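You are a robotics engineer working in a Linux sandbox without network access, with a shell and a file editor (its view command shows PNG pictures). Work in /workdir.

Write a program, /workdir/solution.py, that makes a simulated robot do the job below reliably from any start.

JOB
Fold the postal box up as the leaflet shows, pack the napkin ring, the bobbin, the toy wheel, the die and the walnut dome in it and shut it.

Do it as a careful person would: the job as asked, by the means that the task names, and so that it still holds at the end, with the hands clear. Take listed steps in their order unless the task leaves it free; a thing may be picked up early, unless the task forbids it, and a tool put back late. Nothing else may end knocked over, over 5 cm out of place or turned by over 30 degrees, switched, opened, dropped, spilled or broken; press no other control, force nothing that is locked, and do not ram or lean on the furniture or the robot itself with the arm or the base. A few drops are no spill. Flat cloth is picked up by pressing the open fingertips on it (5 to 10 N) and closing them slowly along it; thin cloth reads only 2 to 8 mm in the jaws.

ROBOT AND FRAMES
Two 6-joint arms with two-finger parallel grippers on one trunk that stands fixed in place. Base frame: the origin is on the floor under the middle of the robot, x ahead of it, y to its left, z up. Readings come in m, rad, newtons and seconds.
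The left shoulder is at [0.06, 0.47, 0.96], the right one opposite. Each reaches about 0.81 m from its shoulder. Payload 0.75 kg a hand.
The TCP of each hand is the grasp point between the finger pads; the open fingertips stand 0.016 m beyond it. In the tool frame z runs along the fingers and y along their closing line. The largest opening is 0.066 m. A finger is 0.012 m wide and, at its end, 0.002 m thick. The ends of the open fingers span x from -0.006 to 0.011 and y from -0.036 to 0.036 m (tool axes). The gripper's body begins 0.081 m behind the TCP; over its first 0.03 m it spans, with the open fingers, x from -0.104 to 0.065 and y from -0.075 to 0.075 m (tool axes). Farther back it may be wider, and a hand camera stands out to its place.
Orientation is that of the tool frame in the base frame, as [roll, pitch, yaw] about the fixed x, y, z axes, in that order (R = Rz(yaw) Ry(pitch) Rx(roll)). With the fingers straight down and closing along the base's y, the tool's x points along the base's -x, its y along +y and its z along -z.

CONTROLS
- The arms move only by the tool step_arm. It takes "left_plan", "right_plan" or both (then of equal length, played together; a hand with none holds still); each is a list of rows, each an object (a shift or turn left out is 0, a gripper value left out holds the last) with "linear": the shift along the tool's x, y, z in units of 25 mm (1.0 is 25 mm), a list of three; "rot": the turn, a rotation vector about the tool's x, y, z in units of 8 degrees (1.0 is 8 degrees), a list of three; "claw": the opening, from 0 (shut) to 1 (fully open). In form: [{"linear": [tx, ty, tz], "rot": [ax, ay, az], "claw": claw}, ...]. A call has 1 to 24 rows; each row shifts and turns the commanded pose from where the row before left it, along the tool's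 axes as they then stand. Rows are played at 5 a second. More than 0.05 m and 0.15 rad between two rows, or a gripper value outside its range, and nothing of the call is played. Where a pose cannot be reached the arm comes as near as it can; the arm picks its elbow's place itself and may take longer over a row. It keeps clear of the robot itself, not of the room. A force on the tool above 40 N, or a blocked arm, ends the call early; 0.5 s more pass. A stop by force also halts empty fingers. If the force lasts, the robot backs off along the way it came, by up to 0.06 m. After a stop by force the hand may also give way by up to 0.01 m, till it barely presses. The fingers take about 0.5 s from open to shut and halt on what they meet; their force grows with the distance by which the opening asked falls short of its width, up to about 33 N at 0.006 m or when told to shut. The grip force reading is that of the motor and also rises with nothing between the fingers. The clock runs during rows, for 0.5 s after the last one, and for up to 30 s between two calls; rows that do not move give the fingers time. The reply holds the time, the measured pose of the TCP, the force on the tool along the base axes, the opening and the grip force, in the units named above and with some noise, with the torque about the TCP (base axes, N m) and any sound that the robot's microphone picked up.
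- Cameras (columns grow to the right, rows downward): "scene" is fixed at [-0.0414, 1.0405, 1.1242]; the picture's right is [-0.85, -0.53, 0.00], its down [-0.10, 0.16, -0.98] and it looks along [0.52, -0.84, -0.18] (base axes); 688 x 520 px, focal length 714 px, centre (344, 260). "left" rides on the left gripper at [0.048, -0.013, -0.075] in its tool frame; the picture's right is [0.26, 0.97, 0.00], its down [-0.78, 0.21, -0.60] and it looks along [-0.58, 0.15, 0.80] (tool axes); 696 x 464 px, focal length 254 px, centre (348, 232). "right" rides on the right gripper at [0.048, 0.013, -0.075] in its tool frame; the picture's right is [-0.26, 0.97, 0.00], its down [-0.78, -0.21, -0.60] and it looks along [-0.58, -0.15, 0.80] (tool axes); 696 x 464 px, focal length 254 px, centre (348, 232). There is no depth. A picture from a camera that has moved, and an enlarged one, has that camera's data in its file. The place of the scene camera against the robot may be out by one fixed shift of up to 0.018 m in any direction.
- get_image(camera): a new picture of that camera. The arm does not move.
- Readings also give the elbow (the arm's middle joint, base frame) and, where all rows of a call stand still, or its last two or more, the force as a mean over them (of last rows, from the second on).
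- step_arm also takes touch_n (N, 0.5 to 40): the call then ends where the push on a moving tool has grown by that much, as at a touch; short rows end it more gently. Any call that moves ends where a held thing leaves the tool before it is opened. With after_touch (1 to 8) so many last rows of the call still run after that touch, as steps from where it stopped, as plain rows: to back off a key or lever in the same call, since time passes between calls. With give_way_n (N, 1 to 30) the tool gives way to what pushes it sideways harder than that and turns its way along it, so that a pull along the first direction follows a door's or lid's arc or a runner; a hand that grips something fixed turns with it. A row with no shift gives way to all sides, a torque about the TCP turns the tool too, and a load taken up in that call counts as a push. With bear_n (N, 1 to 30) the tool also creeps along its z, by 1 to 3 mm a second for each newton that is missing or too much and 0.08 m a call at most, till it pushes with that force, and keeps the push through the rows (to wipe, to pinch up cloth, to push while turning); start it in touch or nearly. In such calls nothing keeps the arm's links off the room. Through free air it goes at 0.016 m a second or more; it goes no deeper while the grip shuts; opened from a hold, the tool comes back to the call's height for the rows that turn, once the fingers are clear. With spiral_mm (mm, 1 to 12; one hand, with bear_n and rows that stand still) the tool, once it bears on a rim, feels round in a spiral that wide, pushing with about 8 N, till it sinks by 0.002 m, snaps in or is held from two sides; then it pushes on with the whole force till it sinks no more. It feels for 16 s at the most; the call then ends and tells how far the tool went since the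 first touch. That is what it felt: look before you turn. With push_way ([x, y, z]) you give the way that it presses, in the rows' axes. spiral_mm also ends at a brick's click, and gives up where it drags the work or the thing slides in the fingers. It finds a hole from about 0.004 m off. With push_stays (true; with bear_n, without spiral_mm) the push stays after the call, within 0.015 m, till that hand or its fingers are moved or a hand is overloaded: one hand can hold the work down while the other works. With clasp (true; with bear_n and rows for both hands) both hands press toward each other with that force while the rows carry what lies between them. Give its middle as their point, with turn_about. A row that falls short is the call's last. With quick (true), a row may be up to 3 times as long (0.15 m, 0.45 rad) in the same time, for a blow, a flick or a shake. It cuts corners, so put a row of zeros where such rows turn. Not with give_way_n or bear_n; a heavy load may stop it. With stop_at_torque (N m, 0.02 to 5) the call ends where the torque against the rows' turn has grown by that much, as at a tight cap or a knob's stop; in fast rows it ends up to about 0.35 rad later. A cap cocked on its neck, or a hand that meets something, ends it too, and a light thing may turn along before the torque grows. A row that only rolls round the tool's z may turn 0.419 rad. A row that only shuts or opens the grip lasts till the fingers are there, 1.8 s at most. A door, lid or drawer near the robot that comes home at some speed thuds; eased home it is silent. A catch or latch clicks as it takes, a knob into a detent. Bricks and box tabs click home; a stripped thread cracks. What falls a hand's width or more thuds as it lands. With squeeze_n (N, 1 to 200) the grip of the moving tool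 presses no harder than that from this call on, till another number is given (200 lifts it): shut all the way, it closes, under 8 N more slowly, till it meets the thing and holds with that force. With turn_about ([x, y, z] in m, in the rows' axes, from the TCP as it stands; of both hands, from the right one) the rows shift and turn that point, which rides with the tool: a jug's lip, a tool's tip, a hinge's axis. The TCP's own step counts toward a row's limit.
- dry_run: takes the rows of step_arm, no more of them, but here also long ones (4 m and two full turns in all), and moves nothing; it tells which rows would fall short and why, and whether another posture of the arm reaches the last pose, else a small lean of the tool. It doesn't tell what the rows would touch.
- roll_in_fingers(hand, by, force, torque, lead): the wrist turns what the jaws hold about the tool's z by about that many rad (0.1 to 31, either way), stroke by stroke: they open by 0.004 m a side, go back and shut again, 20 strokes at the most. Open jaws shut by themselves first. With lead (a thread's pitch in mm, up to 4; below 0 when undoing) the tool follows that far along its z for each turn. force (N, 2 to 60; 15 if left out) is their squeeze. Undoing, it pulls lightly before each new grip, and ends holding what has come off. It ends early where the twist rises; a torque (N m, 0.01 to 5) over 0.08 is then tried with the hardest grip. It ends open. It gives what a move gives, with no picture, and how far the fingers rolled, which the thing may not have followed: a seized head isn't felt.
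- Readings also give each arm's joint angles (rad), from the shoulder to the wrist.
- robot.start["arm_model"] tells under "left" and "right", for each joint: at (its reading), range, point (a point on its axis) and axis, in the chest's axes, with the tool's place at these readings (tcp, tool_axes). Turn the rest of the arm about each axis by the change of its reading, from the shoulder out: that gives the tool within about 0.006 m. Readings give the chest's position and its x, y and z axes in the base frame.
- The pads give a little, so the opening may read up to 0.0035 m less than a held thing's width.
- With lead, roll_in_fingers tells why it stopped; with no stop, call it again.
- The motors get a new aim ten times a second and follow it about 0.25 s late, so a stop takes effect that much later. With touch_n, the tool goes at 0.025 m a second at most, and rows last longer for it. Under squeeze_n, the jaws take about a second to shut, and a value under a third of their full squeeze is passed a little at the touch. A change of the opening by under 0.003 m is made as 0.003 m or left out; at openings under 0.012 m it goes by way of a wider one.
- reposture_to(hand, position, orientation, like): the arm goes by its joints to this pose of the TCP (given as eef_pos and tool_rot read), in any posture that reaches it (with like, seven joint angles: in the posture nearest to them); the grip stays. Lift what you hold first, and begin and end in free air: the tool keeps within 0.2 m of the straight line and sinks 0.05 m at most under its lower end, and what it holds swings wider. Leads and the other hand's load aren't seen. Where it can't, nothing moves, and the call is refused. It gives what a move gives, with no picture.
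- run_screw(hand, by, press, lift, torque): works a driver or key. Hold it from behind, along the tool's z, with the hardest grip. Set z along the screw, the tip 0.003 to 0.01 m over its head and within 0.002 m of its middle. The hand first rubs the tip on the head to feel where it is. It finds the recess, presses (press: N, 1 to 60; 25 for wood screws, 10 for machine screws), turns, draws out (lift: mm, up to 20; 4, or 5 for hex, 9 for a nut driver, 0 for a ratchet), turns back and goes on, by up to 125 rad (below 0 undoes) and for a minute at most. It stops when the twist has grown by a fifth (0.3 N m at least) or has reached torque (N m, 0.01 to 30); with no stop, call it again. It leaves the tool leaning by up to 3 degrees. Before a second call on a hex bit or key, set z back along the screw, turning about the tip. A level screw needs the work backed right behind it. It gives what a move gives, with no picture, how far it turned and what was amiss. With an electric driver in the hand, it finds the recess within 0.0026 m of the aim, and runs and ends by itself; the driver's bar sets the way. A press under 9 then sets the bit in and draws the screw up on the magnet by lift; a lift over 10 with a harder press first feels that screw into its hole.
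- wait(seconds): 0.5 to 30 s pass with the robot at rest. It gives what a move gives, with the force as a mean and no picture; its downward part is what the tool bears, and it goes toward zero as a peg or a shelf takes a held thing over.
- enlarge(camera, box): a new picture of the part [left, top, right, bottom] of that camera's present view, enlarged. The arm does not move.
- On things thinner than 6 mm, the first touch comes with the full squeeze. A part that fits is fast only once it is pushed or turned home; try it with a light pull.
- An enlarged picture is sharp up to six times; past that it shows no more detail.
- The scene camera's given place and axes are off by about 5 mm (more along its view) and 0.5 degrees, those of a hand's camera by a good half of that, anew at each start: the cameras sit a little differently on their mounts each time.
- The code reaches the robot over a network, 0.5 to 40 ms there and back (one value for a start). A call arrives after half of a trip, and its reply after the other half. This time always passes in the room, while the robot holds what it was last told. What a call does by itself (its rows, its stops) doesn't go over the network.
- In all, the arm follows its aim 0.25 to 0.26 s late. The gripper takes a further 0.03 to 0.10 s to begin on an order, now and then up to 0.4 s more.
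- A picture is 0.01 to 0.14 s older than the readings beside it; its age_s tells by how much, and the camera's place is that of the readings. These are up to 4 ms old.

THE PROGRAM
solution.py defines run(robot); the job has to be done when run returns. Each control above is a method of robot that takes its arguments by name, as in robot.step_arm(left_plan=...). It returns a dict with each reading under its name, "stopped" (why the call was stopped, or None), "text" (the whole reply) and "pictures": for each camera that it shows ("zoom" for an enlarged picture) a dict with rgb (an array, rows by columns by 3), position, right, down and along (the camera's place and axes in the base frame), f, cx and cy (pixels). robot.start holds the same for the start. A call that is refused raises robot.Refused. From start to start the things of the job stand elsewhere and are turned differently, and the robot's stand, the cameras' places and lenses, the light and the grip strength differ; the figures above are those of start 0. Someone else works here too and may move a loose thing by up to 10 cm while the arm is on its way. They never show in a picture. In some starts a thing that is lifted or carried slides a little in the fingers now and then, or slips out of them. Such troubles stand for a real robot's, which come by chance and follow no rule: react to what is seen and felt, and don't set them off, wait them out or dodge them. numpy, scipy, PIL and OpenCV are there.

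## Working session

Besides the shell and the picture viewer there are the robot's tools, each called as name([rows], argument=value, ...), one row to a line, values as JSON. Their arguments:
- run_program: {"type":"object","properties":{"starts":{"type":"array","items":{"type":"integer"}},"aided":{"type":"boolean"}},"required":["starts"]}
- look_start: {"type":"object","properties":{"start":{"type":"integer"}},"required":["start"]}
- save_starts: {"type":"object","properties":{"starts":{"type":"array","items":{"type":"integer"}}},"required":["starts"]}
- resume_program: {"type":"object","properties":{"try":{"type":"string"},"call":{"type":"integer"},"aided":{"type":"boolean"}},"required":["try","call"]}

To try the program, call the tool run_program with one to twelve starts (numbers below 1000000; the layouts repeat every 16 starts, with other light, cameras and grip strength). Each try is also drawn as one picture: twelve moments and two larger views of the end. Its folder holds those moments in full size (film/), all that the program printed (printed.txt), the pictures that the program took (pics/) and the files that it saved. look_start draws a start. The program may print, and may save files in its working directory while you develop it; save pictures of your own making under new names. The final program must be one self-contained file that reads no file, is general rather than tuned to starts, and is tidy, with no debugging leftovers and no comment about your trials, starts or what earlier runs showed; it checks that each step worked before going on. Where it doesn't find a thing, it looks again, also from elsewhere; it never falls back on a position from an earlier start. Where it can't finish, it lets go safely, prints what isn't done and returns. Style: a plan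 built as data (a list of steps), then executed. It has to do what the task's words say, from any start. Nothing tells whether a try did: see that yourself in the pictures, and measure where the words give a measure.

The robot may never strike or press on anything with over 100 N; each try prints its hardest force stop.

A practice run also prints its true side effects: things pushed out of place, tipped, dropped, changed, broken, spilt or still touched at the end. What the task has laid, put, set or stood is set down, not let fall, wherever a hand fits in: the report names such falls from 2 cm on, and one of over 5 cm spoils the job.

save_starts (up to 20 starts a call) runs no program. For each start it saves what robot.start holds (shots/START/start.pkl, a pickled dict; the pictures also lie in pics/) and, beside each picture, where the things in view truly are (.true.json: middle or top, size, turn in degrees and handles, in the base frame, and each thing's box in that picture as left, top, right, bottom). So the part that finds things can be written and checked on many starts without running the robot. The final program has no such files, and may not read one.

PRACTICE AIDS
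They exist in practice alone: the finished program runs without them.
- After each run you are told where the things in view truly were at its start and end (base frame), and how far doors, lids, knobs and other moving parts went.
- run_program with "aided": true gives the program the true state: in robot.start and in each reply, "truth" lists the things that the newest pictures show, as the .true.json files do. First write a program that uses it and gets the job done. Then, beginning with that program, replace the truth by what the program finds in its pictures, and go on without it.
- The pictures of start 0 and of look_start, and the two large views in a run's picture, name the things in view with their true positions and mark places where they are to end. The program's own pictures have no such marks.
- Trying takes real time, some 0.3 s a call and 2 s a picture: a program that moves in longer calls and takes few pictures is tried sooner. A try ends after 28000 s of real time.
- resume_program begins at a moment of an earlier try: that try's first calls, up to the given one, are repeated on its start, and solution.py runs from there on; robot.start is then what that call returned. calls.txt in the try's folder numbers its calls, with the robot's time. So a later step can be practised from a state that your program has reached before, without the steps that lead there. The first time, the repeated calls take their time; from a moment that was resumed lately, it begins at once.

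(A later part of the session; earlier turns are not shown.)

View /tmp/v.png

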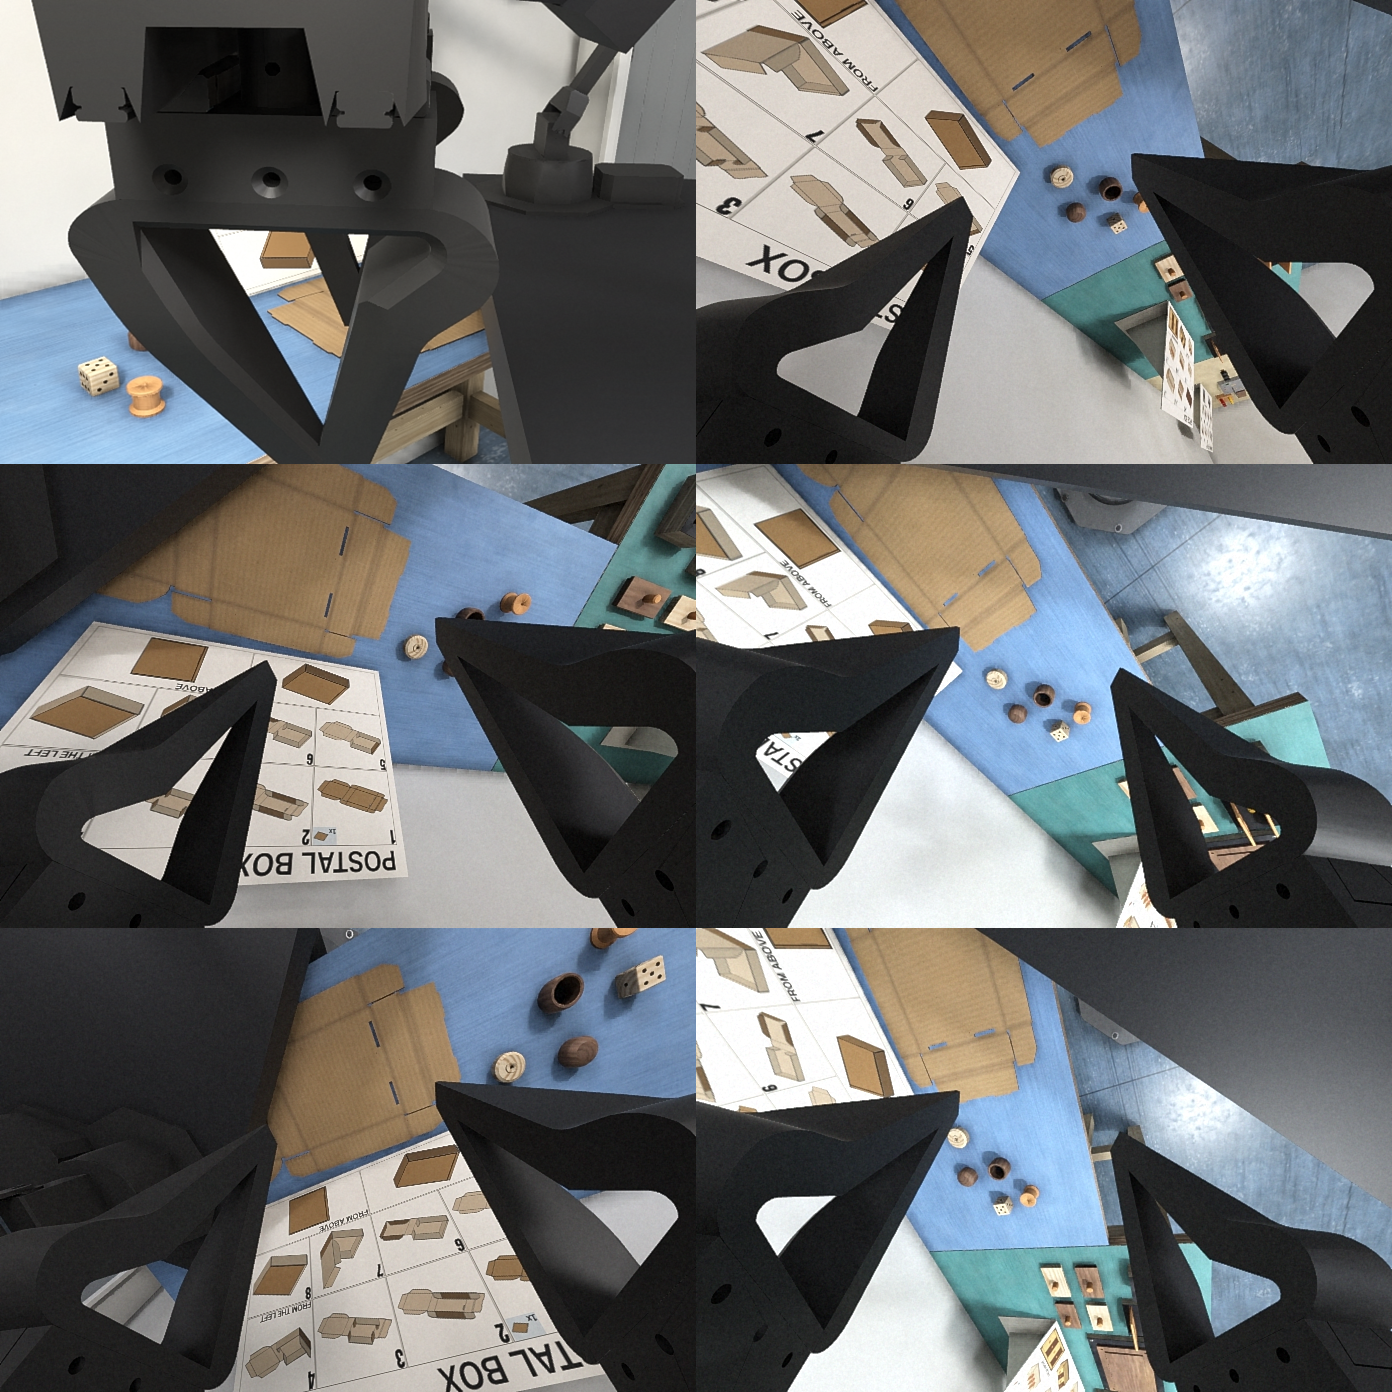

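```bash
cd /workdir; cat src/c_vision.py | sed -n 1,120p; ls shots | tr '\n' ' '; cat dev/shots.py
```

```text
# ---------------------------------------------------------------- pictures

def nominal_mount(hand):
    """Place and axes (right, down, along) of a hand camera in its tool frame."""
    s = 1 if hand == "right" else -1
    along = unit([-0.5772, -0.1528 * s, 0.8022])
    right = unit([-0.256 * s, 0.9667, 0])
    right = unit(right - along * (right @ along))
    return np.array([48.2, 12.7 * s, -75.0]) * MM, np.column_stack([right, cross(along, right), along])


def stated_camera(pic):
    U, _, V = np.linalg.svd(np.column_stack([pic["right"], pic["down"], pic["along"]]))
    return np.array(pic["position"], float), U @ V


def project(pic, c, R, pts):
    """Pixels and depths of points seen from a camera at c with axes R."""
    Y = (pts - c) @ R
    centre = np.array([pic["cx"], pic["cy"]]) - 0.5
    return centre + pic["f"] * Y[..., :2] / np.maximum(Y[..., 2:], 1e-4), Y[..., 2]


def profiles(image, px, normals, offsets):
    """Image values along short lines across an edge."""
    total = 0
    for side in (-1, 0, 1):
        start = px + side * normals[:, ::-1] * [1, -1]
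        mx, my = [(start[:, j, None] + normals[:, j, None] * offsets).astype("f4") for j in (0, 1)]
        total = total + cv2.remap(image, mx, my, cv2.INTER_CUBIC, borderMode=cv2.BORDER_REPLICATE)
    return total / 3


def image_normals(px, ahead, outside):
    t = ahead - px
    n = (t / np.linalg.norm(t, axis=1)[:, None])[:, ::-1] * [1, -1]
    return n * np.sign(((outside - px) * n).sum(1))[:, None]


def finger_outline(opening):
    """Points on the fingers' silhouette (tool frame), points just ahead of them, and points inside."""
    rows = []
    for s in (1, -1):
        a, a2, b, b2, c = (np.array([x, s * (opening / MM / 2 + y), z]) * MM for x, y, z in (
            (7.6, 2.77, 16), (15.13, 18.76, -21.1), (-2.08, 0.2, 16), (-20.83, 5.36, -36.1), (7.6, 0.2, 16)))
        for p, q, ts in ((a, a2, np.linspace(0.1, 1, 10)), (b, b2, np.linspace(0.1, 1, 10)),
                         (c, b, np.linspace(0.3, 0.7, 4))):
            rows += [(p + (q - p) * t, p + (q - p) * (t + 0.01), (a2 + b2 + b + c) / 4) for t in ts]
    return np.array(rows).transpose(1, 0, 2)


def fit_mount(pic, hand, opening):
    """Where the hand camera really sits, from the fingers in its picture; with the share that fitted."""
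    c0, R0 = nominal_mount(hand)
    pts, ahead, within = finger_outline(opening)
    grey = pic["rgb"].astype("f4").mean(2)

    def pixels(d, p):
        return project(pic, c0 + d[:3] * MM, R0 @ turn(d[3:] * 1e-3), p)[0]

    d = np.zeros(6)
    for reach in (18, 12, 6, 4, 3):
        px = pixels(d, pts)
        n = -image_normals(px, pixels(d, ahead), pixels(d, within))
        offsets = np.arange(-reach - 1, reach + 1.1, 0.25)
        values = profiles(grey, px, n, offsets)
        rise = (values[:, 8:] - values[:, :-8]) * (values[:, :-8] < 75)
        found = rise.max(1) > 20
        edge = px + n * offsets[4:-4][rise.argmax(1)][:, None]
        fit = least_squares(lambda x: np.r_[((pixels(x, pts) - edge) * n).sum(1) * found, x * 0.1], d,
                            loss="soft_l1" if reach > 6 else "cauchy", f_scale=2 if reach > 6 else 0.5)
        d = fit.x
    return (c0 + d[:3] * MM, R0 @ turn(d[3:] * 1e-3)), np.mean(found & (np.abs(fit.fun[:-6]) < 0.5))


def ramp(x, low, high):
    return np.clip((x - low) / (high - low), 0, 1)


def warmth_of(rgb):
    """Red against blue. With the camera's cast taken out the card is near 0.45, grey 0 and the table -0.45."""
    return np.log((rgb[..., 0] + 4) / (rgb[..., 2] + 4))


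def cast_of(pic):
    """The warmth that grey has in a picture: half way between the card's and the table's."""
    rgb = cv2.GaussianBlur(pic["rgb"].astype("f4"), (0, 0), 1)
    counts = np.histogram(warmth_of(rgb)[rgb.mean(2) > 50], 170, (-0.85, 0.85))[0]
    counts = np.convolve(counts, np.hanning(17), "same") + 100
    return np.argmax(counts[15:60] * counts[105:150]) * 0.01 - 0.245


def opened(mask, size):
    return cv2.morphologyEx(mask.astype("u1"), cv2.MORPH_OPEN, np.ones((size, size), "u1"))


def grown(mask, by):
    return cv2.dilate(mask.astype("u1"), cv2.getStructuringElement(cv2.MORPH_ELLIPSE, (2 * by + 1,) * 2))


class View:
    """A picture prepared for fitting the card's silhouette. Cameras are given in the box frame."""

    def __init__(self, pic):
        self.pic, self.size = pic, np.array(pic["rgb"].shape[1::-1])
        rgb = cv2.GaussianBlur(pic["rgb"].astype("f4"), (0, 0), 1)
        self.warmth, self.light = warmth_of(rgb) - np.float32(pic["cast"] if "cast" in pic else cast_of(pic)), rgb.mean(2)
        noise = 6 / np.maximum(self.light, 6)
        warm = ramp(self.warmth - noise, 0.1, 0.22)
        cold = np.maximum(ramp(-self.warmth - noise, 0.04, 0.16), ramp(self.light, 110, 135) * (1 - warm))
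        self.hidden, self.evidence = 0, warm - cold             # 1 for card and wood, -1 for ground, 0 for the robot
        self.hide(grown(opened(warm + cold < 0.4, 5), 3))

    def hide(self, mask):
        self.hidden = np.maximum(self.hidden, mask).astype("f4")
        self.evidence = self.evidence * (1 - self.hidden)
        self.small = cv2.resize(self.evidence, self.size // 2, interpolation=cv2.INTER_AREA)

0 1 10 11 12 13 14 15 2 3 4 5 6 7 8 9 """logged pictures with the state they were taken in"""
import os
from lib import *
from stand import room_from_truth
_S=pickle.load(open('/workdir/shots/3/start.pkl','rb'))
class _R: start=_S
def shots(pattern):
    for d in sorted(glob.glob(f'/workdir/runs/{pattern}*/')):
        try: L=pickle.load(open(d+'shots.pkl','rb'))
        except Exception: continue
        for s in L: s['dir']=d; s['id']=d.split('/')[-2].replace('_start','.')+f":{s['n']}"; yield s
def shot(i):
    r,n=i.split(':'); return next(s for s in shots(r.replace('.','_start')) if s['id']==i)
def load(s):
    w=World(_R); w.x[:]=s['x']; w.P=s['P'].copy(); w.angles=dict(s['angles']); a=w.arms[s['hand']]
    a.q,a.width,a.mount,a.travel=s['q'],s['width'],s['mount'],s['travel']; a.goal=a.q.copy()
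    w.items,w.packed=s.get('items',({},{}))
    return w,dict(s['pic'],rgb=cv2.imread(s['dir']+f"p{s['n']:04d}.png")[...,::-1].copy())
def true_angles(s): return {**s['angles'],**{k[11:]:t['now']*DEG for k,t in s['truth'].items() if 'now' in t and k[11:] in PANELS}}
def overlay(view,c,R,angles,im=None,col=(255,255,0)):
    im=view.pic['rgb'].copy() if im is None else im
    i,px,n,b=view.edges(c,R,angles)
    for p,k in zip(px,b): cv2.circle(im,tuple(map(int,(p*4).round())),4,(255,0,255) if k else col,-1,shift=2)
    return im
def sheet(ims,name,cols=2,scale=1):
    ims=[cv2.resize(i,None,fx=scale,fy=scale,interpolation=cv2.INTER_AREA) for i in ims]; ims+=[ims[0]*0]*(-len(ims)%cols)
    cv2.imwrite(name,np.vstack([np.hstack(ims[i:i+cols]) for i in range(0,len(ims),cols)])[...,::-1])
def label(im,t): cv2.putText(im,t,(4,22),0,.7,(0,0,0),4); cv2.putText(im,t,(4,22),0,.7,(255,255,255),1); return im
def overlay(view,c,R,angles,im=None,col=(255,255,0)):
    im=view.pic['rgb'].copy() if im is None else im
    px=view.slopes(c,R,angles,(),*view.outline(c,R,angles))[1]
    for p in px: cv2.circle(im,tuple(map(int,(p*4).round())),4,col,-1,shift=2)
    return im
def evid(v): return np.dstack([(128+127*v.evidence).astype('u1')]*3)
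def full(i):
    """a shot's world with the room from the last mark before it"""
    s=shot(i); w,pic=load(s)
    marks=sorted((int(os.path.basename(f)[4:-4]),f) for f in glob.glob(s['dir']+'mark*.pkl'))
    f=([f for n,f in marks if n<=s['n']] or [marks[0][1]])[-1]
    d,arms,*_=pickle.load(open(f,'rb')); w.table,w.fixed=d['table'],d['fixed']
    o=w.arms[s['hand']].other; o.__dict__.update(arms[o.hand])
    for h,a in w.arms.items(): a.view=View(_S['pictures'][h]); a.view.hidden=grown(finger_mask(a.view,a,OPEN),12)
    return s,w,pic
```

```bash
cd /workdir; cat src/h_things.py; cat src/k_items.py
```

```text
# ---------------------------------------------------------------- finding the things

PROFILES = {"napkin ring": [((16, 0), (19, 0), (21, 9), (21, 19), (19, 28), (16, 28))],     # radius and height, mm
            "bobbin": [((17, 0), (17, 3)), ((11, 0), (11, 32)), ((17, 29), (17, 32))],
            "toy wheel": [((20.5, 0), (20.5, 16)), ((8, 0), (8, 20))],
            "die": [((21, 0), (21, 30))],
            "walnut dome": [((20, 0), (20, 12), (16, 21), (10, 28))]}
LOOKS = {"napkin ring": (-0.6, 0.24, -1.5), "bobbin": (-0.04, 0.57, -0.14), "toy wheel": (0.22, 0.2, -0.1),
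         "die": (0.22, 0.16, 0), "walnut dome": (-0.24, 0.3, -0.1)}                         # as Search.looks gives them


def circle(step, start=0.0):
    return np.array([level(start + a * DEG) for a in range(0, 361, step)])


def item_bodies(name, at, floor=TABLE):
    """A thing's convex parts."""
    rim = circle(90, at[2] + np.pi / 4) if name == "die" else circle(20)
    arcs = [rim[k:k + 3] for k in range(0, 18, 2)] if name == "napkin ring" else [rim]
    return [np.vstack([(arc * radius + UP * height) * MM for radius, height in part]) + np.r_[at[:2], floor]
            for part in PROFILES[name] for arc in arcs]


class Search:
    """A hand's picture, prepared for finding the named things on the table or on the card."""

    def __init__(self, world, hand, view, names, q=None):
        arm, self.world, self.view = world.arms[hand], world, view
        self.camera, corners = world.camera(hand, arm.pose(q)), np.array(list(product((-1, 1), repeat=3)))
        solids = world.fixed + world.other_arm(hand) * (q is None)
        known = [np.maximum(c + corners * half @ R.T, (-9, -9, TABLE)) for c, R, half, _ in solids]
        for name, at in {**world.items, **world.contents()}.items():
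            known += item_bodies(name, at) * (name not in names)
        card = view.mask(*world.to_box(self.camera), world.angles, 1)
        known = grown(view.drawn(*self.camera, known), 4) | grown(card, 4) & grown(1 - card, 4)
        known |= grown(finger_mask(view, arm, arm.width if q is None else OPEN), 12)
        known[:8] = known[-8:] = known[:, :8] = known[:, -8:] = 1
        foreign, plain = ramp(view.warmth, -0.3, -0.05), (card > known) & (view.warmth > 0.3)
        if plain.any():
            red = np.log(cv2.GaussianBlur(view.pic["rgb"].astype("f4"), (0, 0), 1.5) + 4) @ np.float32([1, -1.6, 0.6])
            red, pale = red - np.median(red[plain]), np.percentile(view.warmth[plain], 30) - view.warmth
            glow = ramp(view.light / np.median(view.light[plain]), 1.1, 1.3) * ramp(-pale, 0.08, 0.14)
            foreign = np.where(card, np.max([ramp(red, 0.04, 0.08), ramp(pale, 0.05, 0.11), glow], 0), foreign)
        self.evidence = (2 * foreign - 1) * (1 - known)

    def window(self, name, at):
        """The part of the picture round a thing, with the thing's silhouette and a band round it."""
        mask = self.view.drawn(*self.camera, item_bodies(name, at))
        x, y, width, height = cv2.boundingRect(mask)
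        band = max(2, (width + height) // 18)
        part = np.s_[max(y - band, 0):y + height + band, max(x - band, 0):x + width + band]
        return part, mask[part] > 0, grown(mask[part], band) > mask[part]

    def score(self, name, at):
        part, mask, band = self.window(name, at)
        return (self.evidence[part][mask].sum() - self.evidence[part][band].sum()) / max(mask.sum() + band.sum(), 60)

    def fit(self, name, at, steps=(6, 3, 1.5, 0.7)):
        """The place near another where a thing's silhouette fits best, and how well (up to 1)."""
        turns = np.arange(0, 90 if name == "die" else 1, 15) * DEG
        best = max((self.score(name, np.r_[at[:2], yaw]), *at[:2], yaw) for yaw in turns)
        moves = np.diag([MM, MM, 2.5 * DEG])[:2 + (name == "die")]
        for step in steps:
            for _ in range(4):
                best, last = max(best, *((self.score(name, to), *to) for to in best[1:] + step * np.r_[moves, -moves])), best
                if best == last:
                    break
        return best[0], np.array(best[1:])

    def gone(self, name, at):
        """Whether the picture shows bare ground where a thing should be."""
        part, mask, _ = self.window(name, at)
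        shown = np.count_nonzero(self.evidence[part][mask])
        return shown > 2000 and self.evidence[part][mask].sum() < -0.8 * shown

    def looks(self, name, at):
        """A thing's brightness against the table's, its warmth, and the brightness of its top's middle against the rest."""
        part, mask, band = self.window(name, at)
        light, warmth, known = np.log(self.view.light[part] + 4), self.view.warmth[part], self.evidence[part] != 0
        top = self.view.drawn(*self.camera, [np.r_[at[:2], TABLE + ITEMS[name][1] * MM] + 8 * MM * circle(60)])[part] > 0
        own = np.percentile(light[mask & known], 75)
        return own - np.percentile(light[band], 80), np.median(warmth[mask & known]), np.median(light[top]) - own if top.any() else 0

    def judge(self, names, near):
        """For each name: how badly it suits the blob at a place, how well its silhouette fits, and where."""
        fits = [(name, *self.fit(name, near, (6, 3, 1.5))) for name in names]
        unlike = [np.subtract(self.looks(name, at), LOOKS[name]) ** 2 @ (12, 70, 4) if score > 0.3 else 9 for name, score, at in fits]
        return [(25 * (1 - score) + min(cost, 9), score, at) for cost, (_, score, at) in zip(unlike, fits)]

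    def sightings(self, names):
        """What is made of each blob."""
        plane = on_table(self.view, self.camera[0] - UP * 0.014, self.camera[1], self.evidence)[0]
        free = (distance(GRID, [self.world.table]) < -0.008) & (distance(GRID + UP * 0.014, self.world.fixed) > 0.008)
        for _ in range(len(ITEMS) + 3):
            score, at, _ = best_spot(plane, [(0, shape([circle(20) * 0.02]))], free)
            if score < 0.3:
                break
            free &= np.linalg.norm(GRID[..., :2] - at, axis=2) > 0.03
            yield self.judge(names, at)


def identify(world, names, sightings, least=0.55):
    """Give the things the sightings that suit them best. Gives the names that are left without a good one."""
    blobs = []
    for best, sighting in sorted(((min(fits, key=lambda fit: fit[0]), fits) for fits in sightings), key=lambda both: both[0][0]):
        if all(np.linalg.norm((best[2] - at)[:2]) > 0.03 for at, _ in blobs):
            blobs.append((best[2], sighting))
    costs = np.array([[fit[0] for fit in sighting] for _, sighting in blobs]).reshape(-1, len(names))
    fits = {names[j]: blobs[i][1][j] for i, j in zip(*linear_sum_assignment(costs))}
    note_items(world, fits)
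    world.items.update({name: at for name, (_, score, at) in fits.items() if score > least})
    return [name for name in names if name not in fits or fits[name][1] <= least]


def find_items(world, names, near=None):
    """Look for these things round where they were last seen, or else near a place, and then all over the table."""
    pts = GRID[::8, ::8].reshape(-1, 3)
    pts = pts[(distance(pts, [world.table]) < -0.01) & (distance(pts + UP * 0.02, world.fixed) > 0.01)]
    unseen, sightings, missing = np.ones(len(pts)), [], names
    for attempt, least in enumerate((0.72, 0.66, 0.6, 0.55, 0.5, 0.45, 0.45)):
        last = np.array([world.items.get(name, near)[:2] for name in missing])
        hands = sorted(HANDS, key=lambda hand: np.linalg.norm(shoulder(hand)[:2] - last.mean(0)) + 0.1 * (hand == "left"))
        hand, apart = hands[attempt % 3 == 2], np.linalg.norm(pts[:, None, :2] - last, axis=2)
        world.rest(world.arms[hand].other.hand)
        worth = unseen * np.exp(-apart / (0.04 + 0.025 * attempt)).sum(1)
        view, shows = overlook(world, hand, pts, worth, 0.28 + 0.02 * attempt, TABLE + 0.13)
        unseen *= 1 - 0.85 * shows
        if view:
            world.match(hand, view, searches=())
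            sightings += Search(world, hand, view, names).sightings(names)
        missing = identify(world, names, sightings, least)
        if not missing:
            break
    for name in names:
        if name in world.items:
            world.record(name, world.items[name])
        if name in missing and name not in world.packed:
            raise Failed(f"the {name} is not to be seen")


def spot(world, hand, name):
    """Measure a thing's place from close by. If it is gone, or is another thing, find all anew."""
    was, names = world.items[name], list(world.items)
    search = Search(world, hand, View(world.picture(hand)), [name])
    score, at = search.fit(name, was)
    costs = {other: fit[0] for other, fit in zip(names, search.judge(names, at))}
    note_spot(world, name, score, at, costs)
    if score > 0.55 and costs[name] < min(costs.values()) + 3:
        world.items[name] = at
    else:
        find_items(world, names)
        raise Moved(f"the {name} was not where it had been seen")


def check_contents(world, hand):
    """Look into the box, and search for any thing that is not where it was put."""
    view = View(world.picture(hand))
    gone = {name: at for name, at in world.contents().items() if Search(world, hand, view, [name]).gone(name, at)}
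    note_packed(world, gone)
    for name, at in gone.items():
        world.items[name] = at
        del world.packed[name]
    if gone:
        find_items(world, list(world.items))


def survey(world):
    """Find everything, and with that the errors of both arms."""
    views, names = first_looks(world), list(ITEMS)
    for hand in (views[-1][0], world.arms[views[-1][0]].other.hand, None):
        world.items = {}
        find_room(world, views)
        identify(world, names, [fits for by, q, view in views for fits in Search(world, by, view, names, q).sightings(names)])
        if hand:
            world.rest(world.arms[hand].other.hand)
            world.inspect(hand)
    find_items(world, names, world.to_base((X_ * 0.3, np.eye(3)))[0])


# ---------------------------------------------------------------- carrying the things

GRIPS = {"napkin ring": (15, 7), "bobbin": (28, 10), "toy wheel": (12, 5), "die": (17, 7),
         "walnut dome": (10, 3)}                                # height of the hold and the tips' way past it, mm
LEANS = (0, 12, -12, 24, -24, 34, -34, 42, -42, 49, -49, 56, -56)
YAWS = np.arange(0, 360, 15) * DEG


def holding(name, at, lean, yaws, floor=TABLE):
    """Tool poses that hold a thing standing at a place, closing along each of the yaws."""
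    R = box_frame(np.outer(yaws, UP))[1] @ axes(-UP, X_) @ turn(Y_ * lean * DEG)
    height, past = np.array(GRIPS[name]) * MM
    return np.asarray(at)[..., None, :2] @ np.eye(2, 3) + UP * (floor + height) + R @ (UP * past - TIP), R


def hovering(p, R):
    """Where the tool waits over a hold, with the thing in its camera's sight."""
    return p + UP * 0.04 - R[..., 2] * 0.025


def hold_scores(world, hand, name, at, lean, yaws, opening, floor=TABLE, card=True):
    """How well a hand can hold a thing at a place, at each yaw; 1 is ample."""
    p, R = holding(name, at, lean, yaws, floor)
    p, R = np.stack([p, hovering(p, R)], 1), np.stack([R, R], 1)
    q = world.arms[hand].joints_for(p, R)
    score = np.minimum(joint_margin(q) / 0.12, 1.3)
    i = np.flatnonzero(score > 0)
    if len(i):
        solids = world.obstacles(hand, but=name, arms=False, thick=HALF * card)
        gaps = [distance(placed(BODY, p[i], R[i]), solids) / 0.02, distance(fingers_at(p[i], R[i], opening), solids) / 0.006,
                (distance(link_points(hand, q[i], p[i], R[i]), solids) - 0.035) / 0.02,
                (placed(CORNERS, p[i], R[i])[..., 2] - TABLE) / 0.02]
        score[i] = np.min([score[i], *(gap.min((1, 2)) for gap in gaps)], 0)
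    return score * (1 - (lean / 72) ** 2)


def pick_yaws(world, name):
    """The ways in which the fingers may close on a thing, and how good each is. They set a die square by themselves."""
    if name != "die":
        return YAWS, 1
    askew = np.tile([0, 8, -8, 16, -16, 24, -24], 4)
    return world.items[name][2] + (np.repeat(range(0, 360, 90), 7) + askew) * DEG, 1 - (askew / 29) ** 2


def picks(world, name, card=True):
    """The scores and yaws of each hand and lean that can pick a thing up."""
    found, (yaws, merit) = {}, pick_yaws(world, name)
    for hand, lean in product(HANDS, LEANS):
        opening = min(OPEN, ITEMS[name][0] * MM + 0.022)
        score = hold_scores(world, hand, name, world.items[name], lean, yaws, opening, card=card) * merit
        if score.max() > 0:
            found[hand, lean] = score, yaws
    return found


def transport(world, name, options, to, floor=TABLE):
    """The best (score, hand, lean, yaw at the thing, yaw at the place) to bring a thing to a place."""
    best = (0, None)
    for (hand, lean), (first, yaws) in options.items():
        if first.max() > best[0]:
            second = hold_scores(world, hand, name, to, lean, YAWS, ITEMS[name][0] * MM + 0.008, floor)
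            arm = world.arms[hand]
            (pa, Ra), (pb, Rb) = holding(name, world.items[name], lean, yaws), holding(name, to, lean, YAWS)
            qa, qb = np.nan_to_num(arm.joints_for(pa, Ra)), np.nan_to_num(arm.joints_for(pb, Rb))
            far = 0.1 * np.abs(qa[:, None] - qb).max(2) + 0.02 * np.abs(qa - arm.goal).max(1)[:, None]
            score = np.minimum(first[:, None], second) / (1 + far)
            for i, j in zip(*np.unravel_index(np.argsort(-score, None)[:4], score.shape)):
                if score[i, j] > best[0] and world.passage(hand, name, (pa[i], Ra[i]), (pb[j], Rb[j]), 0.05 * (floor > TABLE)):
                    best = score[i, j], hand, lean, yaws[i], YAWS[j]
    return best if best[1] else None


def set_down(world, arm, hold, sure=False):
    """Lower what a hand carries, open the fingers as far as there is room, and go up. Unless sure, feel for things under it."""
    name, (p, R) = arm.load[0], hold
    arm.move([raised(hold, 12 * MM)], free=True)
    arm.move([raised(hold, -MM)], step=3 * MM)
    arm.insist((*raised(hold, -MM), arm.opening), 0, np.zeros(3), within=4 * MM)
    if arm.pose()[0][2] > p[2] + 10 * MM and not sure:
        raise Failed(f"something is under the {name}")
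    arm.load, solids = None, world.obstacles(arm.hand, name, arms=False, thick=HALF)
    roomy = [by for by in (0.02, 0.014) if distance(fingers_at(*arm.pose(), arm.width + by), solids).min() > 3 * MM]
    world.record(name, np.r_[(arm.tip() - R[:, 2] * GRIPS[name][1] * MM)[:2], np.arctan2(R[1, 1], R[0, 1])])
    arm.grip(min(OPEN, arm.width + max(roomy, default=0.009)), squeeze_n=200)
    arm.move([raised(hold, 0.035), (hovering(p, R), R)], step=10 * MM)
    note(world, arm, "left " + name, 2)


def put_back(world, arm):
    """Take what a hand carries back the way it came, or failing that, set it down where it is."""
    (hold, *way), (p, R) = arm.load[2], arm.pose()
    k = np.argmin([np.linalg.norm((at - p)[:2]) + 0.03 * np.linalg.norm(turn_of(axes_at.T @ R)) for at, axes_at in way])
    try:
        arm.move([(np.r_[p[:2], way[k][0][2]], R)], step=8 * MM, rest=0)
        arm.move(way[k::-2] + way[:1], step=25 * MM, spin=8 * DEG, free=True)
    except Failed:
        hold = np.r_[arm.pose()[0][:2], hold[0][2]], arm.pose()[1]
    if arm.load:
        set_down(world, arm, hold, sure=True)


def carry(world, name, to, slot=None):
    """Bring a thing to a place on the table, or to a slot in the box. Gives the hand that did it."""
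    width, floor = ITEMS[name][0] * MM, TABLE + 2 * HALF * (slot is not None)
    choice = transport(world, name, picks(world, name), to, floor)
    if choice is None:
        raise Failed(f"no hand can bring the {name} there")
    _, hand, lean, yaw, last_yaw = choice
    arm, was = world.arms[hand], world.items[name].copy()

    def hold_at(at, yaw, level_of=TABLE):
        return tuple(part[0] for part in holding(name, at, lean, [yaw], level_of))

    world.rest(arm.other.hand)
    p, R = hold_at(was, yaw)
    world.travel(hand, (hovering(p, R), R, OPEN))
    spot(world, hand, name)
    at = world.items[name]
    if name == "die":
        askew, most = wrap(4 * (at[2] - yaw)) / 4, max(abs(wrap(4 * (was[2] - yaw))) / 4, 16 * DEG)
        yaw += askew - np.clip(askew, -most, most)
    hold = hold_at(at, yaw)
    way = world.passage(hand, name, hold, hold_at(to, last_yaw), 0.05 * (slot is not None), 6 * MM)
    if np.linalg.norm((at - was)[:2]) > 15 * MM or not way:
        raise Moved(f"the {name} has moved")
    arm.move([(*raised(hold, 0.03), min(OPEN, width + 0.022))], free=True)
    arm.move([hold], free=True)
    arm.grip(0, squeeze_n=18)
    note(world, arm, "took " + name, 2)
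    if not width - 14 * MM < arm.width < width + 10 * MM:
        raise Failed(f"the {name} is not in the fingers")
    high = arm.pose()[0][2] - hold[0][2]
    way = [raised(pose, high) for pose in (hold, *way)]
    arm.load = name, arm.width, way
    try:
        arm.move(way[1:2], step=8 * MM, rest=0)
        arm.move(way[3::2], step=25 * MM, spin=8 * DEG, free=True)
        if slot is not None:
            heading, up = world.place[2], arm.tip()[2] - TABLE - GRIPS[name][0] * MM
            world.look(hand, held=[body + UP * up for body in item_bodies(name, arm.tip())])
            to, last_yaw = world.to_base((np.r_[slot, 0], np.eye(3)))[0], last_yaw + world.place[2] - heading
        set_down(world, arm, hold_at(to, last_yaw, floor + high))
    except Failed:
        if name in world.items and not arm.load:                # it has slipped out here
            world.items[name] = np.r_[arm.tip()[:2], 0]
        raise
    return hand


class Pack:
    """Set a thing down in the box. The things stand like the five on a die, so the fingers fit between them."""

    tries = 8
    panels = ["back wall", "lid"]
    SLOTS = {"napkin ring": (-38, -34), "bobbin": (-3, 0), "toy wheel": (-38, 34), "die": (32, -34), "walnut dome": (32, 34)}

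    def __init__(self, name):
        self.name, self.what, self.slot = name, f"pack the {name}", np.array(self.SLOTS[name]) * MM
        self.known, self.relays = {}, list(product(HANDS, HANDS))   # which hand may leave the thing for which

    def done(self, world):
        return self.name in world.packed

    def result(self, angles):
        return angles

    def ways(self, angles):
        before = list(self.SLOTS.items())[:list(ITEMS).index(self.name)]
        walls, ways = panel_solids(angles, 2.5 * MM), []
        others = walls + [item_solid(name, np.array(slot) * MM, HALF) for name, slot in before]
        for lean in LEANS:
            for pose in zip(*holding(self.name, self.slot, lean, YAWS[::2], HALF), [(ITEMS[self.name][0] + 8) * MM] * 12):
                ways.append(Way([raised(pose, 0.06), pose], (lean / 70) ** 2, [(*self.slot, 0)], lean=lean))
        return [way for way in ways if way.room(walls) > 6 * MM and way.room((), others) > MM]

    def fetching(self, world, angles, places):
        """For each hand and lean, how well the thing can be picked up with the box at each place."""
        (t, B), walls, scores = box_frame(places), panel_solids(angles, HALF), {}
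        near = np.flatnonzero(np.linalg.norm(places[:, :2] - world.items[self.name][:2], axis=1) < 0.34)
        for key, (score, yaws) in picks(world, self.name, card=False).items():
            best = np.argsort(-score)[:8]
            p, R = holding(self.name, world.items[self.name], key[1], yaws[best])
            pts = np.concatenate([placed(CORNERS, p, R), fingers_at(p, R, OPEN)[:, FINGER_CORNERS]], 1)
            gaps = distance((pts[:, None] - t[near, None]) @ B[near], walls).min(2)
            scores[key] = np.full(len(places), score.max())
            scores[key][near] = np.minimum(score[best, None], gaps / 0.02 - 0.3).max(0)
        return scores

    def scores(self, world, ways, angles, places):
        """How well the thing can be packed with the box at each place: in one go, or by taking it anew on the way."""
        def put():
            return {(hand, lean): np.max([fitness(way, hand, places, world, world.fixed) for way in ways if way.lean == lean], 0)
                    for hand in HANDS for lean in {way.lean for way in ways}}

        puts = remembered(self.known, (places,), put)
        takes = remembered(self.known, (places, *world.items.values()), lambda: self.fetching(world, angles, places))
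        none = [np.full(len(places), -1.0)]
        anew = [0.6 * np.minimum(np.max([takes[key] for key in takes if key[0] == first] + none, 0),
                                 np.max([puts[key] for key in puts if key[0] == second and abs(key[1]) < 30] + none, 0))
                for first, second in self.relays]
        return np.max([np.minimum(takes[key], puts[key]) for key in takes if key in puts] + anew + none, 0)

    def do(self, world, way, planner):
        others = [at[:2] for at in world.packed.values()] + [(1, 1)]
        slots = np.array([self.SLOTS[self.name], *self.SLOTS.values(), *product(range(-50, 41, 5), range(-45, 46, 5))]) * MM
        slot = slots[np.minimum(cKDTree(others).query(slots)[0], 0.044).argmax()]
        to = world.to_base((np.r_[slot, 0], np.eye(3)))[0]
        if (transport(world, self.name, picks(world, self.name), to, TABLE + 2 * HALF) or [0])[0] < ENOUGH / 2:
            if not planner.bring_nearer(self.name, to):
                self.relays = [(hand, hand) for hand in HANDS] * (len(self.relays) > 2)
        check_contents(world, carry(world, self.name, to, slot))
```

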